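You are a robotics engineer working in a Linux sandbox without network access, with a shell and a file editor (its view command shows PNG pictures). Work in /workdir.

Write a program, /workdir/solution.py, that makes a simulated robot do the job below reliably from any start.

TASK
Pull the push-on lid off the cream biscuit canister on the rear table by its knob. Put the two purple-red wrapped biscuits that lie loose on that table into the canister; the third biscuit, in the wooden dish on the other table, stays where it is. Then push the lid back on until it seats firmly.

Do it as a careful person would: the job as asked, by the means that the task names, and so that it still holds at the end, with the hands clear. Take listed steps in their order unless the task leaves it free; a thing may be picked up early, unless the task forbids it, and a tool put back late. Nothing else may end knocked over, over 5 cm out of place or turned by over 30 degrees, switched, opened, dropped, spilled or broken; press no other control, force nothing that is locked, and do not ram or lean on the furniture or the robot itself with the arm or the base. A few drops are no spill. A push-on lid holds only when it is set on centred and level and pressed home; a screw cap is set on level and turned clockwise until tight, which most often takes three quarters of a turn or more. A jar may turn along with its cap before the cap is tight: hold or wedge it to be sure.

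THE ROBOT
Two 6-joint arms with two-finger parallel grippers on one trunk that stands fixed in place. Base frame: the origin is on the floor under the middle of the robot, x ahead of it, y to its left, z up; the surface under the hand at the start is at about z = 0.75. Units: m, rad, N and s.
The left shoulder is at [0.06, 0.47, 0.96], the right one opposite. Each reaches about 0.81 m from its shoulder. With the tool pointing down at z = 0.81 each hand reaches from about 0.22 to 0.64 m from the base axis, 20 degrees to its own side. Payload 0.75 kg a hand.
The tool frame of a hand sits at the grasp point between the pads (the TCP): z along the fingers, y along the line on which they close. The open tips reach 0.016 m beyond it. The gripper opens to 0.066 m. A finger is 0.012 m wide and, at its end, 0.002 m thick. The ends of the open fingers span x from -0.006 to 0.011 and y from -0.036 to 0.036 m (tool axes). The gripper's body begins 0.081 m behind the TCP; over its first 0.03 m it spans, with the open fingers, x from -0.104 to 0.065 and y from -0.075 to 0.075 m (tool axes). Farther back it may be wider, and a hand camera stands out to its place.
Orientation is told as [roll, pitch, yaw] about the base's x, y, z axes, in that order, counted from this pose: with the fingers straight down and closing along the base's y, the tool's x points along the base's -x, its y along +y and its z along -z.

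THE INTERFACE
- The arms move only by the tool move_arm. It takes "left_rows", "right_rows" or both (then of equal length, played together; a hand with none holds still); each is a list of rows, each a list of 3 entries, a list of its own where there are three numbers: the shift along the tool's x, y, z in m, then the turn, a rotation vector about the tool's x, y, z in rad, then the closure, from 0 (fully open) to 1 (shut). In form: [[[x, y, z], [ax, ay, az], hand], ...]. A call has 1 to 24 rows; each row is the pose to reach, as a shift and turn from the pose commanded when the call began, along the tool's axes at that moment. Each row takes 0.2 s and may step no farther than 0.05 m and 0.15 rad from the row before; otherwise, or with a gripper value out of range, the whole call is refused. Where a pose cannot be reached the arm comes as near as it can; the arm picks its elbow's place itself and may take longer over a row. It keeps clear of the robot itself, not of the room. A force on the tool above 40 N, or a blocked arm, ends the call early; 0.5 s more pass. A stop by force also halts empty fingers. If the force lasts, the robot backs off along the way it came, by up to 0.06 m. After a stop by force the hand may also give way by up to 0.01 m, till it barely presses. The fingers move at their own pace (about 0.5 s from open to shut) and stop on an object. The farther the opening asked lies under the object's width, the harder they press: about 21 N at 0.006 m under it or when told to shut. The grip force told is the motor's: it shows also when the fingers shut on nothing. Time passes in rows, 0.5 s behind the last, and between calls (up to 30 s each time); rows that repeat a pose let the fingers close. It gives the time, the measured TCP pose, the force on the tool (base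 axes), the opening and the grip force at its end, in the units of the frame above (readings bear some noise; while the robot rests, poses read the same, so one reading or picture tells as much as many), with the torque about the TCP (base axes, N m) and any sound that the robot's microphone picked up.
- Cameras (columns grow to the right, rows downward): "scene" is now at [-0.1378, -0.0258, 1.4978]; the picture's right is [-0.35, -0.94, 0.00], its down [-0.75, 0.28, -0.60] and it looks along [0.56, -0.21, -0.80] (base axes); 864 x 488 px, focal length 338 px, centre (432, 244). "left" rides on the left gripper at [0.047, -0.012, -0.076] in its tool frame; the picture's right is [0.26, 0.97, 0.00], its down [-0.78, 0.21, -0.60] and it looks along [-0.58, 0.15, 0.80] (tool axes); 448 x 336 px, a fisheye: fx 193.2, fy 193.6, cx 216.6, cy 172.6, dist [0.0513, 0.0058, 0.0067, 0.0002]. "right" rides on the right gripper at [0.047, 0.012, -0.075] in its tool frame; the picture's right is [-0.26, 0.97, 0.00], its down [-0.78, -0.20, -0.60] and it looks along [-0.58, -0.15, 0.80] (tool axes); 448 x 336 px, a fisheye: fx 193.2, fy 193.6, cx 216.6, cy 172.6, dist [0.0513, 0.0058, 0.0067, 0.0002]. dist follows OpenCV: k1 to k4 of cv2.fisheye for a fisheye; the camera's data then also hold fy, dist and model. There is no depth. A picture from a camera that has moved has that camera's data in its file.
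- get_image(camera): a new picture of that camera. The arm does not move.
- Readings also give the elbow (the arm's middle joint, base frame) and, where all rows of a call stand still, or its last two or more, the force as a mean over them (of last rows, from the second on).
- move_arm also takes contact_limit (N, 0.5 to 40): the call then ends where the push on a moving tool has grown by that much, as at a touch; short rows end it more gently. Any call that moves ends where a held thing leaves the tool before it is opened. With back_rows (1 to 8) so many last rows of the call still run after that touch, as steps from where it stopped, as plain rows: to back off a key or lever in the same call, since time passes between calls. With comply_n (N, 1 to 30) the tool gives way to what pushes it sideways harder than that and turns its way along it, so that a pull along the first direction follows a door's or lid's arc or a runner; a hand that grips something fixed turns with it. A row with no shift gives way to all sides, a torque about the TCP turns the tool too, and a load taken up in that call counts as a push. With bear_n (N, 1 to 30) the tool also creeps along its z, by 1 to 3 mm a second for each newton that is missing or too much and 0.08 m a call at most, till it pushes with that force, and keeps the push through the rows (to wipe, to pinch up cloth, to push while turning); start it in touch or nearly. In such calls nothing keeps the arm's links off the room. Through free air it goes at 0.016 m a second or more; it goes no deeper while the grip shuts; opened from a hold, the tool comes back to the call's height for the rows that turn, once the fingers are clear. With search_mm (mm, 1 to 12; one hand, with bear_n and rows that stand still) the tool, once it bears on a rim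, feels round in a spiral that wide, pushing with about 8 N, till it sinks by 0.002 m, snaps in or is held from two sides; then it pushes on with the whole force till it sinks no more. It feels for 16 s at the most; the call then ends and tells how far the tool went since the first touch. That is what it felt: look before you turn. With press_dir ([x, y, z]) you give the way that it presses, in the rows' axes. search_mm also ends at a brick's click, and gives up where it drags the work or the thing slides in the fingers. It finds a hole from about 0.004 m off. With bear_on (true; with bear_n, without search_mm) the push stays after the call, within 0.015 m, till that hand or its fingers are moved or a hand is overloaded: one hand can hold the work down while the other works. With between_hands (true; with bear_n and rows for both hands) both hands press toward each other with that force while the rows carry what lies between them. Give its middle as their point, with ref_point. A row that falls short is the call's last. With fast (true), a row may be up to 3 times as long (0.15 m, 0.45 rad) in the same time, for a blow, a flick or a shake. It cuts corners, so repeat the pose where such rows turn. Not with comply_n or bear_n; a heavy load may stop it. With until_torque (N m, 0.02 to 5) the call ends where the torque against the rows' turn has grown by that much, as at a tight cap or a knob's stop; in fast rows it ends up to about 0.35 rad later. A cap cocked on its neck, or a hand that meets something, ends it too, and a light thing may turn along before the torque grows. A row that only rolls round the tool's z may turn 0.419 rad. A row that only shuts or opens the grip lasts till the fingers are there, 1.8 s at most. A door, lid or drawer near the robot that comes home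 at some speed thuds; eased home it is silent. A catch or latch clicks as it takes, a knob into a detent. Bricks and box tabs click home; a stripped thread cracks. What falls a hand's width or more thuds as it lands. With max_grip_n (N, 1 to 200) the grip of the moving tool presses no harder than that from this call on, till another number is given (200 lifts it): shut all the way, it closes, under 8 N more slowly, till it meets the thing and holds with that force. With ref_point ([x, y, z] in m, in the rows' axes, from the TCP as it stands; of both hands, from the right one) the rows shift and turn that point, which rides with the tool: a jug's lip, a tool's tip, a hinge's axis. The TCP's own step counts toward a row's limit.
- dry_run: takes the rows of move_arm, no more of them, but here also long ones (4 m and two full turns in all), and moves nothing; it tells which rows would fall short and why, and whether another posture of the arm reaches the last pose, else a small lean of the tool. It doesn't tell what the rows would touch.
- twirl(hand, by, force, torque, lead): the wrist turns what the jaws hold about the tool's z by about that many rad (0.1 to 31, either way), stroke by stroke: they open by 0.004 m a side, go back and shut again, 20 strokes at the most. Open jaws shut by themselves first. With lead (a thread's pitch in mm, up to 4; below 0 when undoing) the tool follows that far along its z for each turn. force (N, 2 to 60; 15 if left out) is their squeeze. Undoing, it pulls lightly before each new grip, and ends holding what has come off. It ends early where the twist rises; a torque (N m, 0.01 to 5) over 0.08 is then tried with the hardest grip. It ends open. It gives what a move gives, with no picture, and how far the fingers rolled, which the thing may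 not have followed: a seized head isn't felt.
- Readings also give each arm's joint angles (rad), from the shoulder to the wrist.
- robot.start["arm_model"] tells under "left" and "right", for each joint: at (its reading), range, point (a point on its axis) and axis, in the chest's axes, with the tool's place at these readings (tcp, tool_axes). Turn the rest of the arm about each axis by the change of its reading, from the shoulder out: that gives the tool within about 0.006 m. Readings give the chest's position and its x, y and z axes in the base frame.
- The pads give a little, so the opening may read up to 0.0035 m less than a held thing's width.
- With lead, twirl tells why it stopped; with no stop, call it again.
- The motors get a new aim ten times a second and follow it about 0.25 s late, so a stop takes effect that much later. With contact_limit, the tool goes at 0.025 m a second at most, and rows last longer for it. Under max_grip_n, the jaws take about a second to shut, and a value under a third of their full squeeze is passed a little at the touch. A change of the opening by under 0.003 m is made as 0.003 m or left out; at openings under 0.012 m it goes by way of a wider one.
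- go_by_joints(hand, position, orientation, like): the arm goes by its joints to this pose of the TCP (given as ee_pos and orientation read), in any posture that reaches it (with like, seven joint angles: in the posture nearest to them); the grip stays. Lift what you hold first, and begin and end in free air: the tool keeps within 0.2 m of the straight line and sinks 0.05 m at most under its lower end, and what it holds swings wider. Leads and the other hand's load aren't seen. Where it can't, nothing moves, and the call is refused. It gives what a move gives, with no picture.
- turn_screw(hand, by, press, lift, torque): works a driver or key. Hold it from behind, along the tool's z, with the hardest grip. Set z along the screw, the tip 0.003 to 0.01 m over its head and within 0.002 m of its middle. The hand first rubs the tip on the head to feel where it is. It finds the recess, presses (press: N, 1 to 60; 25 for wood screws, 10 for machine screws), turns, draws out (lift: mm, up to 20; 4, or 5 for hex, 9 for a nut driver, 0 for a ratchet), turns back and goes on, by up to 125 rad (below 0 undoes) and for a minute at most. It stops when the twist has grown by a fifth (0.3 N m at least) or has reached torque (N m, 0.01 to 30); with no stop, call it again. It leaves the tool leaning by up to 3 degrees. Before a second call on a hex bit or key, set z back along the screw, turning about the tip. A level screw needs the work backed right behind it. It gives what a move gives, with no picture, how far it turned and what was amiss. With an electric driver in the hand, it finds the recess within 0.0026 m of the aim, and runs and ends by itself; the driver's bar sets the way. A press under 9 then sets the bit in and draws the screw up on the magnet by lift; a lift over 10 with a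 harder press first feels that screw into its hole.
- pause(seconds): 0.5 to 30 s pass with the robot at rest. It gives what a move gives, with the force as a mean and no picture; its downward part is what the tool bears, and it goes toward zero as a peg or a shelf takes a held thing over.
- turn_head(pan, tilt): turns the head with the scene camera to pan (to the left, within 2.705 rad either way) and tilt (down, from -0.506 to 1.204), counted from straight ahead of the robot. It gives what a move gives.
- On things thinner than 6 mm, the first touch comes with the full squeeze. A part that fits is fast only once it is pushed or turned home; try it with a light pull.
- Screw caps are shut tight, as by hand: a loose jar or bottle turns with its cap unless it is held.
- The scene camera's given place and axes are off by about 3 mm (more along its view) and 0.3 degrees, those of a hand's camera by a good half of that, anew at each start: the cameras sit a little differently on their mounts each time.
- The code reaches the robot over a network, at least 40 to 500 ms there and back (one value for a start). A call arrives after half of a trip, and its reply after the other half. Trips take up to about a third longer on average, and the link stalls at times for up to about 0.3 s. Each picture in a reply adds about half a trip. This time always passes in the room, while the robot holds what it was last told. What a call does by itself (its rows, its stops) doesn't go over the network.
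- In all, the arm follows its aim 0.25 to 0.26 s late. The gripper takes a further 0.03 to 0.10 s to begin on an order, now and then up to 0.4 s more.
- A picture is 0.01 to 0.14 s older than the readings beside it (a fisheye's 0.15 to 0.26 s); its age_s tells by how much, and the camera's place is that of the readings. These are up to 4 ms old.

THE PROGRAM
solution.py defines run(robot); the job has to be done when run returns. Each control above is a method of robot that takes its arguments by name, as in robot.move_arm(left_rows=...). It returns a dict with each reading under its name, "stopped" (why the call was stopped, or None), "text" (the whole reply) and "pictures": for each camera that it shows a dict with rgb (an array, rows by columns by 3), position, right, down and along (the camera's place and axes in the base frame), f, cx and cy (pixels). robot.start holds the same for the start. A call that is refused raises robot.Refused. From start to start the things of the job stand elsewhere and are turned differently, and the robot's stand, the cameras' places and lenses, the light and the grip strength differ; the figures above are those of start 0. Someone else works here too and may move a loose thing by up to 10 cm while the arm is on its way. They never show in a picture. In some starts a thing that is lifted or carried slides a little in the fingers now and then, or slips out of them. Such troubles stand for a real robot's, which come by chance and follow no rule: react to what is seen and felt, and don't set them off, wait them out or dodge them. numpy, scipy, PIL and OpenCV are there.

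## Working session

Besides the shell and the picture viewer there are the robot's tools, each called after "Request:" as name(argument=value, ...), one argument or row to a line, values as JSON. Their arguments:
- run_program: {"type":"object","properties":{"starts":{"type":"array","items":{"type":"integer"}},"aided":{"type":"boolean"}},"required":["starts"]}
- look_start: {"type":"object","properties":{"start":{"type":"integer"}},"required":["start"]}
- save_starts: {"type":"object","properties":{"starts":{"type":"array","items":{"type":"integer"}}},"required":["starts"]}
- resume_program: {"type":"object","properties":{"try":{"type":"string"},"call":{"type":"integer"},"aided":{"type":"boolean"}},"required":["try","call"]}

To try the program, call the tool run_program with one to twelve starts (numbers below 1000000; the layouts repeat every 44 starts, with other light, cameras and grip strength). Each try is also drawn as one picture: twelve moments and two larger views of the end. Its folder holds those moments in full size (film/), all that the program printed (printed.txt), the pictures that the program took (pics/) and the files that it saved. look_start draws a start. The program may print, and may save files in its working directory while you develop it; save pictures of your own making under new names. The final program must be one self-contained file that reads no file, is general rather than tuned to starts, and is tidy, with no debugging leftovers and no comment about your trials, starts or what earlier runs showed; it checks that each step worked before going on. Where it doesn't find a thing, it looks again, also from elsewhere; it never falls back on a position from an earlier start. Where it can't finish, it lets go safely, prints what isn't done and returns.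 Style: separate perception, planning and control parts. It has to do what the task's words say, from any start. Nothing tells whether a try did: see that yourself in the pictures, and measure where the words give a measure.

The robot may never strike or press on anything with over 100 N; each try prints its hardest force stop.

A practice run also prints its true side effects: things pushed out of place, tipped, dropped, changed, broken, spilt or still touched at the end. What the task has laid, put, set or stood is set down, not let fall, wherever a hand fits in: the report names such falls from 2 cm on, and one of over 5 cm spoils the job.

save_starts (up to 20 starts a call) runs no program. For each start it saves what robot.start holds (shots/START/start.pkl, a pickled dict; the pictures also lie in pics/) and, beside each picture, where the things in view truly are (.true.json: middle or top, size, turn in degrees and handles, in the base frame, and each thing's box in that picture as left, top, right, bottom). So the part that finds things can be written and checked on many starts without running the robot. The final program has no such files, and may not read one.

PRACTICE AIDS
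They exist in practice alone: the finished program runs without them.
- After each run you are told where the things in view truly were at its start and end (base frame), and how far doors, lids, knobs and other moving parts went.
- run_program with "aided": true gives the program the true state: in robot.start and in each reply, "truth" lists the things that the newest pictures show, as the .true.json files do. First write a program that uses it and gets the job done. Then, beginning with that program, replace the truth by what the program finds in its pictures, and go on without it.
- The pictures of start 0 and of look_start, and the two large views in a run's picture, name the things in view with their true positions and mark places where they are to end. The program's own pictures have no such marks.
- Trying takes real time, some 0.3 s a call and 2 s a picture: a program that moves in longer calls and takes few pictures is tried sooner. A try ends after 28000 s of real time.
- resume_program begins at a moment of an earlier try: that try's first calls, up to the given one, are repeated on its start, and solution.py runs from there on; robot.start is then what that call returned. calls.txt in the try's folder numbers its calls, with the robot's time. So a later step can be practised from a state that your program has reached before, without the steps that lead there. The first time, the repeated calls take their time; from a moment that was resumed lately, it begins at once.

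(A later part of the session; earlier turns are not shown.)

View /workdir/pics/sheet.png

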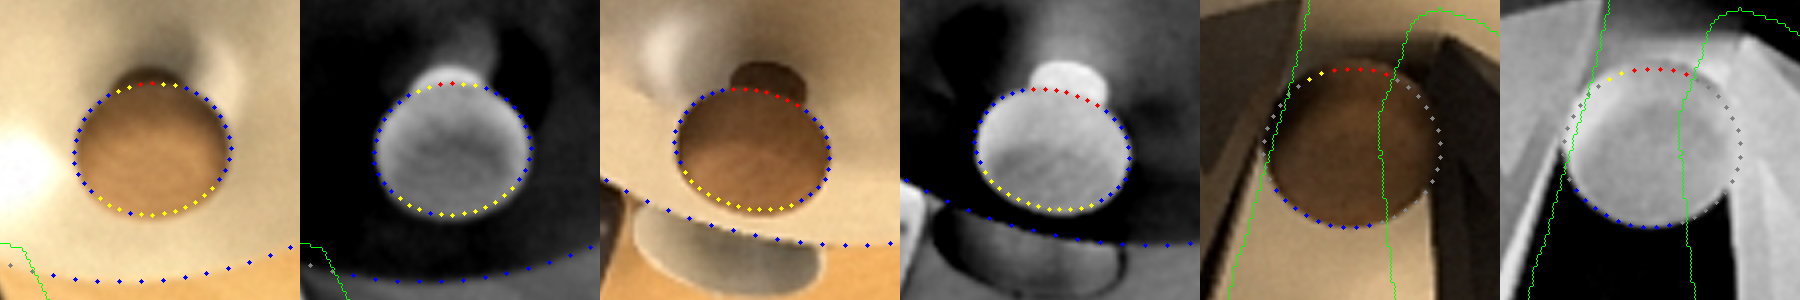

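```bash
cd /workdir/dev && ls -la && cat build.sh && cat p0_head.py && cat p1_percept.py
```

```text
total 39824
drwxr-xr-x 2 agent agent     4096 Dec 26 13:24 .
drwxr-xr-x 7 agent agent     4096 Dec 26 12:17 ..
-rwxr-xr-x 1 agent agent      230 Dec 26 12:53 build.sh
-rw-r--r-- 1 agent agent     1759 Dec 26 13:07 cal_bis.py
-rw-r--r-- 1 agent agent     1492 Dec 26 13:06 cal_lid.py
-rw-r--r-- 1 agent agent     1781 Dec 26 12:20 cam0.py
-rw-r--r-- 1 agent agent    55200 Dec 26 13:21 core.py
-rw-r--r-- 1 agent agent      229 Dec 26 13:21 d_fill.py
-rw-r--r-- 1 agent agent      290 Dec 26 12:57 d_survey.py
-rw-r--r-- 1 agent agent     1653 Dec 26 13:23 dbg.py
-rw-r--r-- 1 agent agent     3201 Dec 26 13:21 dwrap.py
-rw-r--r-- 1 agent agent      830 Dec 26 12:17 e1.py
-rw-r--r-- 1 agent agent     1084 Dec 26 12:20 e2.py
-rw-r--r-- 1 agent agent      529 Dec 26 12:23 e3.py
-rw-r--r-- 1 agent agent      769 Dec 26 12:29 e4.py
-rw-r--r-- 1 agent agent      717 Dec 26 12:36 e5.py
-rw-r--r-- 1 agent agent     1270 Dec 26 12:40 e6.py
-rw-r--r-- 1 agent agent      672 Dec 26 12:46 e7.py
-rw-r--r-- 1 agent agent      751 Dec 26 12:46 feat.py
-rw-r--r-- 1 agent agent      635 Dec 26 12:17 kin0.py
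-rw-r--r-- 1 agent agent     4024 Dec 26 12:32 lib0.py
-rw-r--r-- 1 agent agent      807 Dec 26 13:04 mk_survey.py
-rw-r--r-- 1 agent agent      855 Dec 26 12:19 ov.py
-rw-r--r-- 1 agent agent     6084 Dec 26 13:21 p0_head.py
-rw-r--r-- 1 agent agent    18586 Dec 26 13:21 p1_percept.py
-rw-r--r-- 1 agent agent    14236 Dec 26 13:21 p2_plan.py
-rw-r--r-- 1 agent agent     8984 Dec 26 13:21 p3_ctrl.py
-rw-r--r-- 1 agent agent     7310 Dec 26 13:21 p4_job.py
-rw-r--r-- 1 agent agent     1182 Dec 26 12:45 rect.py
-rw-r--r-- 1 agent agent     1472 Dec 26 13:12 reg_k.py
-rw-r--r-- 1 agent agent      820 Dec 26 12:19 sheet.py
-rw-r--r-- 1 agent agent      966 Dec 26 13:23 show.py
-rw-r--r-- 1 agent agent 40521005 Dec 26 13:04 survey.pkl
-rw-r--r-- 1 agent agent      712 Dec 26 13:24 t_lidmc.py
-rw-r--r-- 1 agent agent     1083 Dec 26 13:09 t_map.py
-rw-r--r-- 1 agent agent     1101 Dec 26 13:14 t_plan.py
-rw-r--r-- 1 agent agent      777 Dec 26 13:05 t_scene.py
-rw-r--r-- 1 agent agent     1241 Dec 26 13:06 v_fit.py
-rw-r--r-- 1 agent agent      965 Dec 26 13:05 v_hand.py
-rw-r--r-- 1 agent agent      942 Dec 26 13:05 v_lid.py
#!/bin/bash
# build.sh [dev file]
cd /workdir/dev
cat p0_head.py p1_percept.py $(ls p2_plan.py p3_ctrl.py p4_job.py 2>/dev/null) > core.py
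if [ -n "$1" ]; then cat core.py "$@" > ../solution.py; else cp core.py ../solution.py; fi
"""Open the biscuit canister, put the two loose biscuits in, and push the lid home.

The file has five parts: geometry, perception, planning, control, and the job that uses them.
Lengths are in m, angles in rad, forces in N; places are in the robot's base frame.
"""
import functools
import itertools
from dataclasses import dataclass

import cv2
import numpy as np
from scipy import ndimage
from scipy.spatial.transform import Rotation

# ======================================================================================
# Geometry: poses and the shapes of the things and of the hand
# ======================================================================================

UP = np.array([0.0, 0.0, 1.0])
TABLE_Z = 0.75
WORK_X = (0.20, 0.78)            # the part of the rear table that the hands can get at
WORK_Y = (-0.55, 0.55)

CAN_RADIUS = 0.053               # a canister's pose is at the middle of its mouth
MOUTH_RADIUS = 0.052
RIM_Z = TABLE_Z + 0.135
LID_RADIUS = 0.056               # a lid's pose is the canister's when it is seated
LID_SKIRT = 0.014
KNOB_Z = 0.024                   # the widest part of the knob, over the lid's origin
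KNOB_TOP = 0.030
KNOB_RADIUS = 0.011
BISCUIT = np.array([0.094, 0.034, 0.016])    # a biscuit's pose is at its middle, x along it
FULL_OPENING = 0.066
TIP_REACH = 0.016


def turn(vector):
    return Rotation.from_rotvec(vector).as_matrix()


def turn_vector(matrix):
    return Rotation.from_matrix(matrix).as_rotvec()


def rot_x(angle):
    c, s = np.cos(angle), np.sin(angle)
    return np.array([[1, 0, 0], [0, c, -s], [0, s, c]])


def rot_y(angle):
    c, s = np.cos(angle), np.sin(angle)
    return np.array([[c, 0, s], [0, 1, 0], [-s, 0, c]])


def rot_z(angle):
    c, s = np.cos(angle), np.sin(angle)
    return np.array([[c, -s, 0], [s, c, 0], [0, 0, 1]])


def unit(vector):
    return vector / np.linalg.norm(vector, axis=-1, keepdims=True)


def heading(angle):
    return np.array([np.cos(angle), np.sin(angle), 0.0])


def bearing(vector):
    return np.arctan2(vector[1], vector[0])


def flat_distance(a, b):
    return float(np.hypot(a[0] - b[0], a[1] - b[1]))


def angle_between(a, b):
    return float(np.arccos(np.clip(a @ b, -1, 1)))


def swing(a, b):
    """The least rotation that takes the unit vector a to b."""
    axis = np.cross(a, b)
    return turn(axis * angle_between(a, b) / max(np.linalg.norm(axis), 1e-9))


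class Pose:
    def __init__(self, p, R=None):
        self.p = np.array(p, float)
        self.R = np.eye(3) if R is None else R

    def __matmul__(self, other):
        return Pose(self.p + self.R @ other.p, self.R @ other.R)

    def inverse(self):
        return Pose(-self.R.T @ self.p, self.R.T)

    def apply(self, points):
        return np.asarray(points) @ self.R.T + self.p

    def shifted(self, offset):
        return Pose(self.p + offset, self.R)

    def raised(self, height):
        return self.shifted(height * UP)

    def towards(self, other, share):
        step = turn_vector(self.R.T @ other.R)
        return Pose(self.p + share * (other.p - self.p), self.R @ turn(share * step))

    @property
    def axis(self):
        return self.R[:, 2]

    @property
    def yaw(self):
        return bearing(self.R[:, 0])


def revolve(profile, count=48):
    """Points on the solid of revolution with this (radius, height) profile."""
    angles = np.linspace(0, 2 * np.pi, count, endpoint=False)
    return np.array([[r * np.cos(a), r * np.sin(a), z] for r, z in profile for a in angles])


def box_points(low, high, step=1.0):
    """Points on the faces of a box, at most `step` apart."""
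    sides = [np.linspace(a, b, int(np.ceil((b - a) / step)) + 1) for a, b in zip(low, high)]
    grid = np.array(list(itertools.product(*sides)))
    return grid[(np.isclose(grid, low) | np.isclose(grid, high)).any(axis=1)]


LID_TOP = revolve([(0.054, 0.003), (0.010, 0.013)], 72)
LID_SHAPE = np.vstack([LID_TOP, revolve([(LID_RADIUS, -LID_SKIRT), (LID_RADIUS, 0.001), (0.0526, 0.0043)], 72)])
KNOB_SHAPE = revolve([(KNOB_RADIUS * np.cos(a), KNOB_Z + 0.006 * np.sin(a)) for a in np.linspace(-1.2, 1.45, 7)], 32)
WHOLE_LID = np.vstack([LID_SHAPE, KNOB_SHAPE])
MOUTH_SHAPE = revolve([(MOUTH_RADIUS, 0.0)], 72)
CAN_SHAPE = revolve([(CAN_RADIUS, 0.0), (CAN_RADIUS, TABLE_Z - RIM_Z)])
LABEL_SHAPE = np.array([[x, side * y, z] for x in (-0.0235, 0.0235) for side in (-1, 1)
                        for y, z in ((0.0165, 0.0014), (0.0147, 0.0073), (0.005, 0.008))])
BISCUIT_SHAPE = box_points(-BISCUIT / 2, BISCUIT / 2, 0.017)

# Cross-sections of a finger in the tool frame: z, then the span in x, then in y from its pad.
FINGER_SECTIONS = [(TIP_REACH, -0.005, 0.010, 0.000, 0.003), (-0.037, -0.016, 0.021, 0.004, 0.022),
                   (-0.043, -0.017, 0.030, 0.005, 0.025), (-0.053, -0.019, 0.031, 0.007, 0.028),
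                   (-0.058, -0.020, 0.021, 0.008, 0.030), (-0.081, -0.020, 0.021, 0.008, 0.036)]
# Boxes round the rail, the two camera housings, the bracket and the wrist.
HAND_BOXES = [((-0.030, -0.075, -0.120), (0.030, 0.075, -0.081)), ((0.038, -0.026, -0.100), (0.065, 0.026, -0.076)),
              ((-0.104, -0.023, -0.135), (-0.062, 0.023, -0.095)), ((-0.062, -0.020, -0.135), (-0.030, 0.020, -0.115)),
              ((-0.035, -0.035, -0.230), (0.035, 0.035, -0.120))]
HAND_BODY = np.vstack([box_points(low, high, 0.025) for low, high in HAND_BOXES])


def finger_corners(opening, side):
    """The corners of one finger's cross-sections: an array of section by corner by xyz."""
    return np.array([[[x, side * (opening / 2 + y), z] for x in (x0, x1) for y in (y0, y1)]
                     for z, x0, x1, y0, y1 in FINGER_SECTIONS])


@functools.lru_cache(maxsize=None)
def finger_points(opening):
    """Points along the edges of both fingers."""
    points = []
    for side in (-1, 1):
        corners = finger_corners(opening, side)
        for a, b in zip(corners, corners[1:]):
            count = int(np.ceil((a[0, 2] - b[0, 2]) / 0.007))
            points += [a + (b - a) * k / count for k in range(count)]
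    return np.vstack(points)


# ======================================================================================
# Perception
# ======================================================================================

class View:
    """One picture with its camera, the colour cues taken from it, and what is known to be hidden."""

    def __init__(self, picture):
        self.rgb = np.asarray(picture["rgb"], np.float32)
        left, _, right = np.linalg.svd(np.array([picture["right"], picture["down"], picture["along"]]).T)
        self.pose = Pose(picture["position"], left @ right)
        self.focal = np.array([picture["f"], picture.get("fy", picture["f"])])
        self.centre = np.array([picture["cx"], picture["cy"]]) - 0.5
        self.fisheye = picture.get("dist")
        self.hidden = np.zeros(self.rgb.shape[:2], np.uint8)
        if self.fisheye is not None:
            rows, columns = np.indices(self.hidden.shape)
            self.hidden[np.hypot(columns - self.centre[0], rows - self.centre[1]) > 1.12 * self.focal[0]] = 1
        self.cues = self._colour_cues()

    def _colour_cues(self):
        """Maps that are high on cream ("pale"), on the label ("red") and on dark things.

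        The first two are measured against the wood's own tint, so that shadows, glare and
        the camera's colour cast hardly show in them.
        """
        r, g, b = cv2.split(cv2.GaussianBlur(self.rgb, (0, 0), 0.6))
        warm = (r > 0.6 * np.percentile(r, 90)) & (r > g) & (g > b) & (r < 250)
        if warm.sum() < 200:
            warm = r >= np.median(r)
        blue, green = b[warm] / (r[warm] + 1), g[warm] / (r[warm] + 1)
        wood = blue <= np.median(blue)
        blue, green = np.clip(np.median(blue[wood]), 0.2, 0.65), np.clip(np.median(green[wood]), 0.66, 0.9)
        share = (green - blue) / (1 - blue)
        light = np.maximum(cv2.GaussianBlur(r, (0, 0), 8), 0.7 * np.median(r[warm])) + 25
        pale, red = (b - blue * r) / light, (share * r + (1 - share) * b - g) / light
        return {"pale": pale, "red": red, "glossy red": red + 0.4 * np.clip(pale - 0.12, 0, 0.35),
                "dark": -(r + g + b) / 3 / light, "brown": -b / light,
                "tint": (b + 8) / (r + 8) - blue, "shade": np.log(r + g + b + 30)}

    def _distortion(self, theta):
        return 1 + sum(k * theta ** (2 * i + 2) for i, k in enumerate(self.fisheye))

    def project(self, points):
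        local = (np.asarray(points) - self.pose.p) @ self.pose.R
        if self.fisheye is None:
            return self.centre + self.focal * local[..., :2] / np.maximum(local[..., 2:], 1e-3)
        radius = np.maximum(np.hypot(local[..., 0], local[..., 1]), 1e-9)
        theta = np.minimum(np.arctan2(radius, local[..., 2]), 1.9)
        return self.centre + self.focal * local[..., :2] * (theta * self._distortion(theta) / radius)[..., None]

    def on_plane(self, pixels, z):
        """Where the rays of these pixels meet the level z; NaN where they do not."""
        flat = (np.asarray(pixels, float) - self.centre) / self.focal
        radius = np.maximum(np.linalg.norm(flat, axis=-1, keepdims=True), 1e-9)
        theta = np.arctan(radius)
        if self.fisheye is not None:
            for _ in range(8):
                theta = radius / self._distortion(theta)
        rays = np.concatenate([flat * np.sin(theta) / radius, np.cos(theta)], -1) @ self.pose.R.T
        return self.pose.p + rays * (z - self.pose.p[2]) / np.where(rays[..., 2:] < -0.03, rays[..., 2:], np.nan)

    def sample(self, cue, pixels):
        """The cue at these pixels (an n by m by 2 array); NaN where they are hidden or outside."""
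        image = np.where(self.hidden > 0, np.nan, self.cues[cue]).astype(np.float32)
        chunks = np.array_split(pixels.astype(np.float32), len(pixels) // 30000 + 1)
        return np.vstack([cv2.remap(image, chunk, None, cv2.INTER_LINEAR, borderValue=np.nan) for chunk in chunks])

    def outline(self, points, count):
        """Evenly spread points, in order, on the outline of the convex body round these points."""
        along = unit(points.mean(0) - self.pose.p)
        local = (points - self.pose.p) @ swing(UP, along)
        flat = local[:, :2] / np.maximum(local[:, 2:], 1e-3)
        hull = cv2.convexHull((1000 * flat).astype(np.float32), returnPoints=False).ravel()
        hull = np.append(hull, hull[0])
        run = np.append(0, np.cumsum(np.linalg.norm(np.diff(flat[hull], axis=0), axis=1)))
        marks = (np.arange(count) + 0.5) * run[-1] / count
        return np.stack([np.interp(marks, run, points[hull, k]) for k in range(3)], 1)

    def silhouette(self, points, margin=0):
        mask = np.zeros_like(self.hidden)
        polygon = np.clip(self.project(self.outline(points, 80)), -3000, 3000).round().astype(np.int32)
        cv2.fillPoly(mask, [polygon], 1)
        if margin:
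            cv2.polylines(mask, [polygon], True, 1, 2 * margin)
        return mask

    def hide(self, points, margin=2):
        self.hidden |= self.silhouette(points, margin)

    def hide_fingers(self, tool, opening):
        for side in (-1, 1):
            corners = tool.apply(finger_corners(opening, side))
            for pair in zip(corners, corners[1:]):
                self.hide(np.vstack(pair), 5)


@dataclass
class Sighting:
    pose: Pose
    support: float               # the share of the visible outline that is borne out, in its worst part
    seen: float                  # the share of the outline that is not hidden


def mean_seen(values, least=0.3):
    """The mean along the last axis of what is not hidden; NaN if too little is left."""
    count = np.isfinite(values).sum(-1)
    return np.where(count >= least * values.shape[-1], np.nansum(values, -1) / np.maximum(count, 1), np.nan)


def find_edges(view, cue, pixels, reach):
    """For a closed outline: its normals, and the distance to and strength of the cue's best fall."""
    tangents = np.roll(pixels, -1, 0) - np.roll(pixels, 1, 0)
    normals = unit(np.stack([tangents[:, 1], -tangents[:, 0]], 1) + 1e-12)
    normals *= np.sign(np.sum(normals * (pixels - pixels.mean(0))))
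    steps = np.arange(-reach - 2, reach + 2.1, 0.5)
    values = view.sample(cue, pixels[:, None] + steps[:, None] * normals[:, None])
    falls = (values[:, :-6] + values[:, 1:-5] - values[:, 5:-1] - values[:, 6:]) / 2
    steps = steps[3:-3]
    visible = np.isfinite(falls[:, np.abs(steps) <= 1.5]).all(1)
    falls = np.nan_to_num(falls)
    best = np.argmax((falls * np.exp(-0.5 * (steps / (1.5 * reach)) ** 2))[:, 1:-1], 1) + 1
    before, peak, after = (falls[np.arange(len(best)), best + k] for k in (-1, 0, 1))
    finer = np.clip(0.25 * (before - after) / np.minimum(before - 2 * peak + after, -1e-6), -0.5, 0.5)
    return normals, steps[best] + finer, np.where(visible, peak, 0), visible


def fit_outline(view, parts, guess, doubt, reaches):
    """Move a pose until the outlines of its parts lie on the picture's edges.

    parts: (shape, cue, least edge strength, number of outline points) each.
    doubt: how far off the guess may be in x, y, z and in turns about them; 0 holds that fixed.
    reaches: how far to look for edges, in pixels, round by round.
    """
    doubt = np.asarray(doubt, float)
    state = np.zeros(6)          # in units of the doubt
    for reach in reaches:
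        pose = Pose(guess.p + state[:3] * doubt[:3], turn(state[3:] * doubt[3:]) @ guess.R)
        slopes, gaps, trust, visible = [], [], [], []
        for shape, cue, least, count in parts:
            points = view.outline(pose.apply(shape), count)
            pixels = view.project(points)
            normals, gap, strength, clear = find_edges(view, cue, pixels, reach)
            motions = list(np.eye(3)) + [np.cross(axis, points - pose.p) for axis in np.eye(3)]
            slopes.append(np.stack([np.sum((view.project(points + 1e-4 * m) - pixels) * normals, 1) / 1e-4
                                    for m in motions], 1) * doubt)
            gaps.append(gap)
            trust.append(np.clip(strength / least - 0.5, 0, 1))
            visible.append(clear)
        slopes, gaps, trust, visible = (np.concatenate(a) for a in (slopes, gaps, trust, visible))
        step = np.zeros(6)
        for _ in range(6):
            weights = trust / (1 + ((gaps - slopes @ step) / (0.3 * reach)) ** 2) ** 2
            step = np.linalg.solve(slopes.T @ (weights[:, None] * slopes) + np.eye(6),
                                   slopes.T @ (weights * gaps) - state)
        state += step
    borne = (trust > 0.3) & (np.abs(gaps - slopes @ step) < 1.2)
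    pose = Pose(guess.p + state[:3] * doubt[:3], turn(state[3:] * doubt[3:]) @ guess.R)
    cuts = np.cumsum([part[3] for part in parts])[:-1]
    supports = [b.sum() / v.sum() for b, v in zip(np.split(borne, cuts), np.split(visible, cuts)) if v.mean() > 0.2]
    return Sighting(pose, min(supports, default=0.0), visible.mean())


def search_places(z, around=None, span=0.04, step=0.003):
    """A level grid of places: round a given one, or over the whole work area."""
    spans = (WORK_X, WORK_Y) if around is None else [(c - span, c + span) for c in around[:2]]
    x, y = np.meshgrid(*(np.arange(low, high, step) for low, high in spans))
    return np.stack([x.ravel(), y.ravel(), np.full(x.size, z)], 1)


def probe(view, cue, places, offsets):
    """The cue at these offsets from each place."""
    return view.sample(cue, view.project(places[:, None] + offsets))


def best_places(places, scores, least, count=4):
    """The places that score highest, well apart from each other."""
    scores, best = np.nan_to_num(scores, nan=-1.0), []
    while len(best) < count and scores.max() > least:
        best.append(places[np.argmax(scores)])
        scores[np.linalg.norm(places - best[-1], axis=1) < 0.02] = -1
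    return best


def ring_contrast(view, cue, places, inner, outer, cap):
    """By how much the cue is higher on the inner ring round each place than on the outer one."""
    contrast = probe(view, cue, places, revolve([inner], 24)) - probe(view, cue, places, revolve([outer], 24))
    return np.nansum(np.clip(contrast / cap, -0.5, 1), 1) / (np.isfinite(contrast).sum(1) + 3)


def pose_doubt(view, height=0.008, tilt=0.07, yaw=0.0):
    """How far a thing may seem to be from upright and from its level. A hand camera's pose is loose."""
    if view.fisheye is None:
        return [0.02, 0.02, 0, 0, 0, yaw]
    return [0.02, 0.02, height, tilt, tilt, yaw]


def search_reaches(view):
    return (3, 2, 2) if view.fisheye is None else (10, 8, 6, 4, 3, 2, 2)


def best_sighting(sightings, least):
    return max((s for s in sightings if s.support > least and s.seen > 0.25), key=lambda s: s.support, default=None)


def fit_lid(view, guess, doubt, reaches):
    """Fit the cream top and the brown knob. From the side, the skirt does not show against the wall."""
    top = LID_TOP if view.fisheye is None else LID_SHAPE
    return fit_outline(view, [(top, "pale", 0.04, 90), (KNOB_SHAPE, "brown", 0.06, 40)], guess, doubt, reaches)


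def find_lid(view, z, around=None, span=0.04):
    """The lid, upright with its origin at height z."""
    places = search_places(z, around, span)
    disc = ring_contrast(view, "pale", places, (0.046, 0.006), (0.066, 0.0), 0.12)
    knob = ring_contrast(view, "brown", places, (0.004, KNOB_TOP), (0.018, KNOB_Z), 0.15)
    scores = np.clip(disc, 0, None) * np.clip(knob + 0.1, 0, None)
    return best_sighting([fit_lid(view, Pose(place), pose_doubt(view), search_reaches(view))
                          for place in best_places(places, scores, 0.15)], 0.6)


def fit_mouth(view, guess):
    return fit_outline(view, [(MOUTH_SHAPE, "dark", 0.10, 120)], guess, pose_doubt(view, tilt=0.05), search_reaches(view))


def find_mouth(view, around=None, span=0.04):
    """The open canister: a dark disc at the rim's height."""
    places = search_places(RIM_Z, around, span)
    scores = -ring_contrast(view, "shade", places, (0.044, 0.0), (0.060, 0.0), 1.0)
    return best_sighting([fit_mouth(view, Pose(place)) for place in best_places(places, scores, 0.2)], 0.65)


def red_patches(view):
    """The middles, on the table, of the label-coloured patches in the work area, strongest first."""
    red = np.where(view.hidden > 0, 0, view.cues["red"])
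    count, labels, _, middles = cv2.connectedComponentsWithStats((red > 0.06).astype(np.uint8))
    patches = []
    for k in range(1, count):
        place = view.on_plane(middles[k], TABLE_Z + 0.012)
        if not (WORK_X[0] - 0.03 < place[0] < WORK_X[1] + 0.05 and WORK_Y[0] < place[1] < WORK_Y[1]):
            continue
        values = red[labels == k]
        strength = values.sum() * (np.linalg.norm(place - view.pose.p) / view.focal[0]) ** 2
        if values.max() > 0.10 and strength > 1.0e-5:
            patches.append((strength, place))
    return [place for _, place in sorted(patches, key=lambda patch: -patch[0])]


def fit_label(view, patch, cue):
    """The biscuit whose label shows at this place."""
    middle = np.append(patch[:2], TABLE_Z + BISCUIT[2] / 2)
    places = search_places(middle[2], middle, 0.026, 0.002)
    top = np.array([[x, y, 0.007] for x in (-0.019, -0.010, 0, 0.010, 0.019) for y in (-0.011, 0, 0.011)])
    best = (-np.inf, None)
    for yaw in np.arange(0, np.pi, np.pi / 18):
        R = rot_z(yaw)
        border = view.outline(middle + (LABEL_SHAPE * [1.15, 1.25, 1]) @ R.T, 24) - middle
        inside = np.nan_to_num(np.clip(probe(view, cue, places, top @ R.T), 0, 0.2), nan=0.06)
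        outside = np.nan_to_num(np.clip(probe(view, cue, places, border), 0, 0.2))
        scores = inside.mean(1) - 1.2 * outside.mean(1)
        if scores.max() > best[0]:
            best = (scores.max(), Pose(places[np.argmax(scores)], R))
    return fit_outline(view, [(LABEL_SHAPE, cue, 0.04, 80)], best[1],
                       pose_doubt(view, tilt=0.05, yaw=0.3), search_reaches(view))


def find_biscuits(view, around=None, span=0.06):
    """The biscuits that lie in the work area, or near a place. Glare can turn a label white."""
    found = []
    for patch in red_patches(view):
        if around is not None and flat_distance(patch, around) > span:
            continue
        if all(flat_distance(patch, other.pose.p) > 0.04 for other in found):
            tries = [fit_label(view, patch, "red")]
            if tries[0].support < 0.8:
                tries.append(fit_label(view, patch, "glossy red"))
            found += filter(None, [best_sighting(tries, 0.55)])
    return found


class TableMap:
    """Where the table is bare, and how high whatever else stands on it may be.

    One picture does not tell heights: a thing is taken to be as high as the upright line
    that its outline covers, up to the height of a cup.
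    """

    CELL = 0.005
    CORNER = np.array([0.0, -0.8])
    HEIGHTS = np.linspace(0.01, 0.07, 7)

    def __init__(self, view, behind_canister):
        """The view is the head camera's, with the things of the job hidden."""
        cells = self.CORNER + self.CELL * np.stack(np.indices((200, 320)), -1)
        other = self._not_wood(view) & (1 - view.hidden)
        nearest = ndimage.distance_transform_edt(behind_canister, return_distances=False, return_indices=True)
        other = other[tuple(nearest)]

        def under(mask, height):
            pixels = view.project(np.dstack([cells, np.full(cells.shape[:2], TABLE_Z + height)]))
            return cv2.remap(mask, pixels.astype(np.float32), None, cv2.INTER_NEAREST) > 0

        x, y = cells[:, 0, 0], cells[0, :, 1]
        off_table = (under(other, 0.0)[:, np.abs(y) < 0.3].mean(1) > 0.6) & (x < 0.4)
        on_table = (x > x[off_table].max(initial=WORK_X[0]) + 0.005)[:, None]
        covered = np.logical_and.accumulate([under(other, h - 0.006) for h in self.HEIGHTS]) & on_table
        self.distances = np.array([self._distance_to(layer) for layer in covered])
        usable = on_table & (x < WORK_X[1])[:, None] & (y > WORK_Y[0]) & (y < WORK_Y[1])
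        self.bareness = self._distance_to(under(other | view.hidden, 0.0) | ~usable)

    @staticmethod
    def _not_wood(view):
        tint = np.clip(view.cues["tint"] * 300 + 80, 0, 255).astype(np.uint8)
        odd = np.abs(tint.astype(float) - cv2.medianBlur(tint, 91)) / 300
        other = (odd > 0.09) | (view.cues["tint"] > 0.22) | (view.cues["dark"] > -0.25)
        return cv2.morphologyEx(other.astype(np.uint8), cv2.MORPH_CLOSE, np.ones((5, 5), np.uint8))

    def _distance_to(self, mask):
        return ndimage.distance_transform_edt(~mask) * self.CELL if mask.any() else np.ones(mask.shape)

    def _index(self, points):
        index = np.round((points[..., :2] - self.CORNER) / self.CELL).astype(int)
        return tuple(np.moveaxis(np.clip(index, 0, np.array(self.bareness.shape) - 1), -1, 0))

    def bare_radius(self, points):
        """How far round each of these points the table is seen to be bare."""
        return self.bareness[self._index(points)]

    def gap(self, points):
        """The distance from each of these points to the nearest clutter."""
        over = np.maximum(points[:, 2] - TABLE_Z - self.HEIGHTS[:, None], 0)
        return np.hypot(self.distances[(slice(None), *self._index(points))], over).min(0)


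@dataclass
class World:
    canister: Pose
    is_open: bool
    lid: Pose                    # None if the lid is off and not in sight
    biscuits: list
    hints: list                  # places with the label's colour that did not fit a biscuit
    table: TableMap


def read_scene(view, known_biscuits=()):
    """What the head camera shows while the arms are parked; None if it does not show the canister."""
    mouth = find_mouth(view)
    lid = None if mouth else find_lid(view, RIM_Z)
    if not (mouth or lid):
        return None
    canister = (mouth or lid).pose
    body = CAN_SHAPE if mouth else np.vstack([CAN_SHAPE, WHOLE_LID])
    view.hide(canister.apply(body), 2)
    behind_canister = view.hidden.copy()
    if mouth:
        lid = find_lid(view, TABLE_Z + LID_SKIRT)
        if lid:
            view.hide(lid.pose.apply(WHOLE_LID), 2)
    biscuits = [sighting.pose for sighting in find_biscuits(view)]
    for biscuit in biscuits:
        view.hide(biscuit.apply(BISCUIT_SHAPE), 4)
    hints = red_patches(view)
    for biscuit in known_biscuits:
        if all(flat_distance(biscuit.p, other.p) > 0.05 for other in biscuits):
            biscuits.append(biscuit)
            view.hide(biscuit.apply(BISCUIT_SHAPE), 10)
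    return World(canister, bool(mouth), lid and lid.pose, biscuits, hints, TableMap(view, behind_canister))
```

```bash
cd /workdir/dev && cat p2_plan.py
```

```text
# ======================================================================================
# Planning
# ======================================================================================

SIDES = ("left", "right")
SHOULDERS = {"left": np.array([0.06, 0.47, 0.96]), "right": np.array([0.06, -0.47, 0.96])}
UPPER_ARM = np.array([0.0595, 0.0, 0.3])
FOREARM = 0.3
HAND_LENGTH = 0.2
# Waist, shoulder, elbow, forearm roll, wrist pitch, hand roll: within the joints' stops,
# and short of the stretched elbow and the straight wrist.
JOINT_RANGE = np.array([[-2.0, -1.3, 0.48, -2.6, 0.1, -2.9], [2.0, 1.15, 2.9, 2.6, 2.1, 2.9]])
STRAIGHT_DOWN = np.diag([-1.0, 1.0, -1.0])
PARKED = np.array([0.0, -0.25, 1.55, 0.0, 1.6, 0.0])
STRETCHED = 0.3                  # the least elbow angle that can still be steered
EASY_REACH = 0.575               # from the shoulder to the wrist
TRAVEL_Z = RIM_Z + KNOB_TOP + 0.03
BASE_PLATE = (Pose([0.0, 0.0, 0.733]), np.array([0.36, 1.22, 0.2]))
NO_LOAD = np.zeros((0, 3))

KNOB_OPENING = 0.050
KNOB_IN_HAND = np.array([0.0025, 0.0, 0.008])
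KNOB_TILTS = (0.4, 0.6, 0.8, 1.0)
BISCUIT_OPENING = 0.064
RELEASE_OPENING = 0.042
PAD_END = np.array([0.003, 0.0, 0.011])
PICK_TILTS = (0.65, 0.5, 0.8)
INSERTION_TILTS = (0.45, 0.6, 0.75, 0.9, 1.05)
RELAY_TILTS = (0.0, 0.3, 0.55, 0.8)
RELAY_TWISTS = [(skew, lean) for skew in (0.0, -0.3, 0.3, -0.55, 0.55) for lean in (0.0, -0.15, 0.15)]


def hand_attitude(azimuth, tilt, camera_low=True):
    """Fingers tilted from the vertical towards an azimuth, closing along a level line."""
    return rot_z(azimuth) @ rot_y(-tilt) @ STRAIGHT_DOWN @ rot_z(0.0 if camera_low else np.pi)


def arm_chain(side, joints):
    """The elbow, the wrist and the tool's pose at these joint angles."""
    R = rot_z(joints[0]) @ rot_y(joints[1])
    elbow = SHOULDERS[side] + R @ UPPER_ARM
    R = R @ rot_y(joints[2])
    wrist = elbow + FOREARM * R[:, 2]
    R = R @ rot_z(joints[3]) @ rot_y(joints[4]) @ rot_z(joints[5])
    return elbow, wrist, Pose(wrist + HAND_LENGTH * R[:, 2], R)


def tool_pose(side, joints):
    return arm_chain(side, joints)[2]


def solve_joints(side, tool):
    """The elbow-up joint angles for a tool pose, or for the nearest one if it is too far."""
    reach = tool.p - HAND_LENGTH * tool.axis - SHOULDERS[side]
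    upper, crank = np.linalg.norm(UPPER_ARM), np.arctan2(UPPER_ARM[0], UPPER_ARM[2])
    bend = np.arccos(np.clip((reach @ reach - upper ** 2 - FOREARM ** 2) / (2 * upper * FOREARM), -1, 1))
    lean = (np.arctan2(np.hypot(reach[0], reach[1]), reach[2])
            - np.arctan2(FOREARM * np.sin(bend), upper + FOREARM * np.cos(bend)))
    waist = bearing(reach)
    M = (rot_z(waist) @ rot_y(lean + bend)).T @ tool.R
    return np.array([waist, lean - crank, bend + crank, np.arctan2(M[1, 2], M[0, 2]),
                     np.arccos(np.clip(M[2, 2], -1, 1)), np.arctan2(M[2, 1], -M[2, 0])])


def joint_room(side, tool):
    """The least angle between a joint and the end of its range; below 0 the pose is out of reach."""
    joints = solve_joints(side, tool)
    return float(min((joints - JOINT_RANGE[0]).min(), (JOINT_RANGE[1] - joints).min()))


def lifted(side, tool, height):
    """The pose that much higher, drawn in towards the shoulder if it would stretch the arm."""
    tool = tool.raised(height)
    reach = tool.p - HAND_LENGTH * tool.axis - SHOULDERS[side]
    excess = np.hypot(reach[0], reach[1]) - np.sqrt(EASY_REACH ** 2 - reach[2] ** 2)
    return tool.shifted(-np.clip(excess, 0, 0.3 * height) * heading(bearing(reach)))


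def lowest(tool, load):
    """The height of the lowest point of the hand and its load (points in the tool frame)."""
    return tool.apply(np.vstack([HAND_BODY, finger_points(FULL_OPENING)[::4], load]))[:, 2].min()


def aloft(side, tool, load=NO_LOAD):
    """The pose over this one at which the hand and its load clear everything on the table."""
    return lifted(side, tool, max(TRAVEL_Z - lowest(tool, load), 0))


def travel_path(side, start, end, load=NO_LOAD):
    """Joint angles from one pose aloft to another, arched so that nothing dips on the way."""
    count = int(np.abs(end - start).max() / 0.12) + 2
    shares = np.arange(1, count + 1) / count
    floor = min(TRAVEL_Z, *(lowest(tool_pose(side, joints), load) for joints in (start, end))) - 0.01
    for arch in np.arange(0, 0.6, 0.04):
        path = start + np.outer(shares, end - start) - np.outer(np.sin(np.pi * shares), [0, arch, 0, 0, 0, 0])
        if all(lowest(tool_pose(side, joints), load) > floor for joints in path):
            break
    return list(path)


def cylinder_gap(points, centre, radius, top):
    aside = np.hypot(points[:, 0] - centre[0], points[:, 1] - centre[1]) - radius
    return np.hypot(np.maximum(aside, 0), np.maximum(points[:, 2] - top, 0))


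def box_gap(points, pose, size):
    return np.linalg.norm(np.maximum(np.abs(pose.inverse().apply(points)) - size / 2, 0), axis=1)


def room_gap(world, points, but=None):
    """The distance from each point to the nearest thing on the table, leaving one out."""
    gaps = [world.table.gap(points), box_gap(points, *BASE_PLATE)]
    if world.canister is not but:
        gaps.append(cylinder_gap(points, world.canister.p, CAN_RADIUS, RIM_Z))
    if world.lid is not None and world.lid is not but:
        gaps.append(cylinder_gap(points, world.lid.p, LID_RADIUS, world.lid.p[2] + 0.010))
        gaps.append(cylinder_gap(points, world.lid.p, KNOB_RADIUS, world.lid.p[2] + KNOB_TOP))
    gaps += [box_gap(points, biscuit, BISCUIT) for biscuit in world.biscuits if biscuit is not but]
    return np.min(gaps, 0)


def stance_cost(world, side, tool, opening, at=None):
    """How awkward it is to come down to this pose at a thing; infinite if it cannot be done."""
    column = [tool, lifted(side, tool, 0.09), aloft(side, tool)]
    room = min(joint_room(side, pose) for pose in column)
    if room < 0.12 or np.ptp([solve_joints(side, pose) for pose in column], axis=0).max() > 1.2:
        return np.inf
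    gap = np.inf
    for pose in column[:2]:
        elbow, wrist, _ = arm_chain(side, solve_joints(side, pose))
        body = pose.apply(HAND_BODY)
        gap = min(gap, room_gap(world, body).min() - 0.008, body[:, 2].min() - TABLE_Z - 0.005,
                  room_gap(world, pose.apply(finger_points(opening)), at).min(),
                  room_gap(world, np.linspace(elbow, wrist, 12)).min() - 0.055)
    if gap < 0.004:
        return np.inf
    return 4 * max(0.35 - room, 0) + 100 * max(0.018 - gap, 0)


@dataclass
class Grasp:
    side: str
    grip: Pose                   # the tool in the frame of the thing
    cost: float


def cheapest(options):
    return min((option for option in options if option.cost < np.inf), key=lambda option: option.cost, default=None)


def knob_grip(side, place, tilt, swerve=0.0):
    """The tool in the frame of a lid that lies here, with the knob between the ends of the pads."""
    R = hand_attitude(bearing(place - SHOULDERS[side]) + swerve, tilt)
    return Pose(KNOB_Z * UP - R @ KNOB_IN_HAND, R)


def knob_grasp(world, side, place, tilt):
    grasps = []
    for swerve in (0.0, -0.4, 0.4, -0.8, 0.8):
        grip = knob_grip(side, place, tilt, swerve)
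        cost = stance_cost(world, side, Pose(place) @ grip, KNOB_OPENING, world.lid)
        grasps.append(Grasp(side, grip, cost + abs(swerve)))
    return cheapest(grasps)


@dataclass
class LidMove:
    fetch: Grasp
    leave: Grasp
    place: np.ndarray
    cost: float


def bare_spots(world, radius, z):
    spots = search_places(z, step=0.03)
    return spots[world.table.bare_radius(spots) >= radius]


def plan_lid_move(world, spots, costs):
    """Which hand takes the lid, how, and to which of these places."""
    moves = []
    for side, tilt in itertools.product(SIDES, KNOB_TILTS):
        fetch = knob_grasp(world, side, world.lid.p, tilt)
        if fetch is None:
            continue
        stretch = np.array([flat_distance(spot, SHOULDERS[side]) for spot in spots])
        costs_here = costs + 10 * np.maximum(stretch - 0.55, 0) + 0.5 * abs(tilt - KNOB_TILTS[0])
        for k in np.argsort(costs_here)[:8]:
            leave = knob_grasp(world, side, spots[k], tilt)
            if leave:
                moves.append(LidMove(fetch, leave, spots[k], fetch.cost + leave.cost + costs_here[k]))
    return cheapest(moves)


def plan_opening(world):
    """Take the lid off to a bare spot that is out of the way of the hands."""
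    spots = bare_spots(world, LID_RADIUS + 0.012, TABLE_Z + LID_SKIRT)
    costs = 30 * np.maximum(LID_RADIUS + 0.035 - world.table.bare_radius(spots), 0)
    for thing in [world.canister] + world.biscuits:
        costs += 8 * np.maximum(0.24 - np.linalg.norm(spots[:, :2] - thing.p[:2], axis=1), 0)
    return plan_lid_move(world, spots, costs)


def plan_closing(world):
    return plan_lid_move(world, [world.canister.p], np.zeros(1))


def biscuit_grip(end, tilt, along=0.027, skew=0.0, lean=0.0):
    """The tool in a biscuit's frame: across it, `along` from its middle, with the tips just over the table."""
    R = rot_z(end + skew) @ rot_x(lean) @ hand_attitude(0.0, tilt)
    tool = Pose(-along * heading(end) - R @ PAD_END, R)
    tips = tool.apply(finger_points(BISCUIT_OPENING))
    return tool.raised(0.0015 - BISCUIT[2] / 2 - tips[:, 2].min())


@functools.lru_cache(maxsize=None)
def deepest_insertion(pick_tilt, tilt):
    """The tool, in the frame of the mouth, that hangs a biscuit as deep as the fingers fit in.

    The hand is rolled over from the pick, so both tilts add up to stand the biscuit on end.
    """
    load = biscuit_grip(0.0, pick_tilt).inverse().apply(BISCUIT_SHAPE)
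    points = np.vstack([load, finger_points(RELEASE_OPENING), HAND_BODY])
    R = hand_attitude(0.0, tilt, camera_low=False)
    for depth in np.arange(0.04, -0.02, -0.002):
        tools = [Pose([ahead, 0, -depth], R) for ahead in np.arange(0, 0.036, 0.002)]
        gaps = []
        for tool in tools:
            placed = tool.apply(points)
            gaps.append(np.hypot(np.hypot(placed[:, 0], placed[:, 1]) - MOUTH_RADIUS, np.maximum(placed[:, 2], 0)).min())
        if max(gaps) > 0.009:
            return tools[int(np.argmax(gaps))]
    return None


def plan_insertion(world, side, pick_tilt):
    """The tool's pose, in the canister's frame, at which a biscuit picked with this tilt is let go."""
    options = []
    radial = bearing(world.canister.p - SHOULDERS[side])
    for tilt, swerve in itertools.product(INSERTION_TILTS, np.arange(-3.0, 3.1, 0.3)):
        deepest = deepest_insertion(pick_tilt, tilt)
        if deepest is not None:
            tool = Pose([0, 0, 0], rot_z(radial + swerve)) @ deepest
            hanging = (world.canister @ tool).raised(0.14)
            if joint_room(side, hanging) > 0.12:
                cost = stance_cost(world, side, world.canister @ tool, RELEASE_OPENING, world.canister)
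                options.append(Grasp(side, tool, cost + 40 * (0.03 + deepest.p[2]) + 0.1 * abs(swerve)))
    return cheapest(options)


@dataclass
class BiscuitMove:
    fetch: Grasp
    insertion: Grasp             # None if the biscuit is only moved to a better place
    place: Pose
    cost: float


class BiscuitPlanner:
    """Brings a biscuit to the canister: at once, or by way of a place where it is better taken."""

    def __init__(self, world):
        self.world = world
        self.insertions = {(side, tilt): plan_insertion(world, side, tilt) for side in SIDES for tilt in PICK_TILTS}

    def direct(self, biscuit, ends=(0.0, np.pi)):
        moves = []
        for ((side, tilt), insertion), end in itertools.product(self.insertions.items(), ends):
            if insertion:
                grip = biscuit_grip(end, tilt)
                cost = stance_cost(self.world, side, biscuit @ grip, BISCUIT_OPENING, biscuit)
                cost += abs(tilt - PICK_TILTS[0])
                moves.append(BiscuitMove(Grasp(side, grip, cost), insertion, None, cost + insertion.cost))
        return cheapest(moves)

    def _relay_grasps(self, biscuit):
        grasps = []
        for side, end, tilt, (skew, lean) in itertools.product(SIDES, (0.0, np.pi), RELAY_TILTS, RELAY_TWISTS):
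            for along in (0.0, 0.022, -0.022):
                grip = biscuit_grip(end, tilt, along, skew, lean)
                cost = stance_cost(self.world, side, biscuit @ grip, BISCUIT_OPENING, biscuit)
                grasps.append(Grasp(side, grip, cost + 3 * abs(skew) + 5 * abs(lean) + 10 * abs(along)))
        return sorted((grasp for grasp in grasps if grasp.cost < np.inf), key=lambda grasp: grasp.cost)

    def _relay_places(self):
        places = []
        spots = bare_spots(self.world, BISCUIT[0] / 2 + 0.015, TABLE_Z + BISCUIT[2] / 2)
        for spot, yaw in itertools.product(spots, np.arange(-1.6, 1.7, 0.8)):
            onward = self.direct(Pose(spot, rot_z(yaw)), ends=(0.0,))
            if onward:
                crowded = 30 * max(0.09 - self.world.table.bare_radius(spot), 0)
                places.append((onward.cost + crowded, Pose(spot, rot_z(yaw))))
        return sorted(places, key=lambda place: place[0])

    def relay(self, biscuit):
        best = None
        for fetch, (onward, place), end in itertools.product(
                self._relay_grasps(biscuit)[:12], self._relay_places(), (0.0, np.pi)):
            least = fetch.cost + onward + flat_distance(place.p, biscuit.p)
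            if best is None or least < best.cost:
                place = place @ Pose([0, 0, 0], rot_z(end))
                cost = least + stance_cost(self.world, fetch.side, place @ fetch.grip, BISCUIT_OPENING, biscuit)
                best = cheapest([move for move in (best, BiscuitMove(fetch, None, place, cost)) if move])
        return best


def lookout(world, place):
    """A hand and a pose, high over the table, from which its camera looks at this place."""
    side = min(SIDES, key=lambda side: flat_distance(place, SHOULDERS[side]))
    azimuth = bearing(place - SHOULDERS[side])
    distance = np.clip(flat_distance(place, SHOULDERS[side]) - 0.02, 0.3, 0.55)
    spot = SHOULDERS[side] + distance * heading(azimuth)
    return side, Pose([spot[0], spot[1], TRAVEL_Z + 0.03], hand_attitude(azimuth, 0.1))
```

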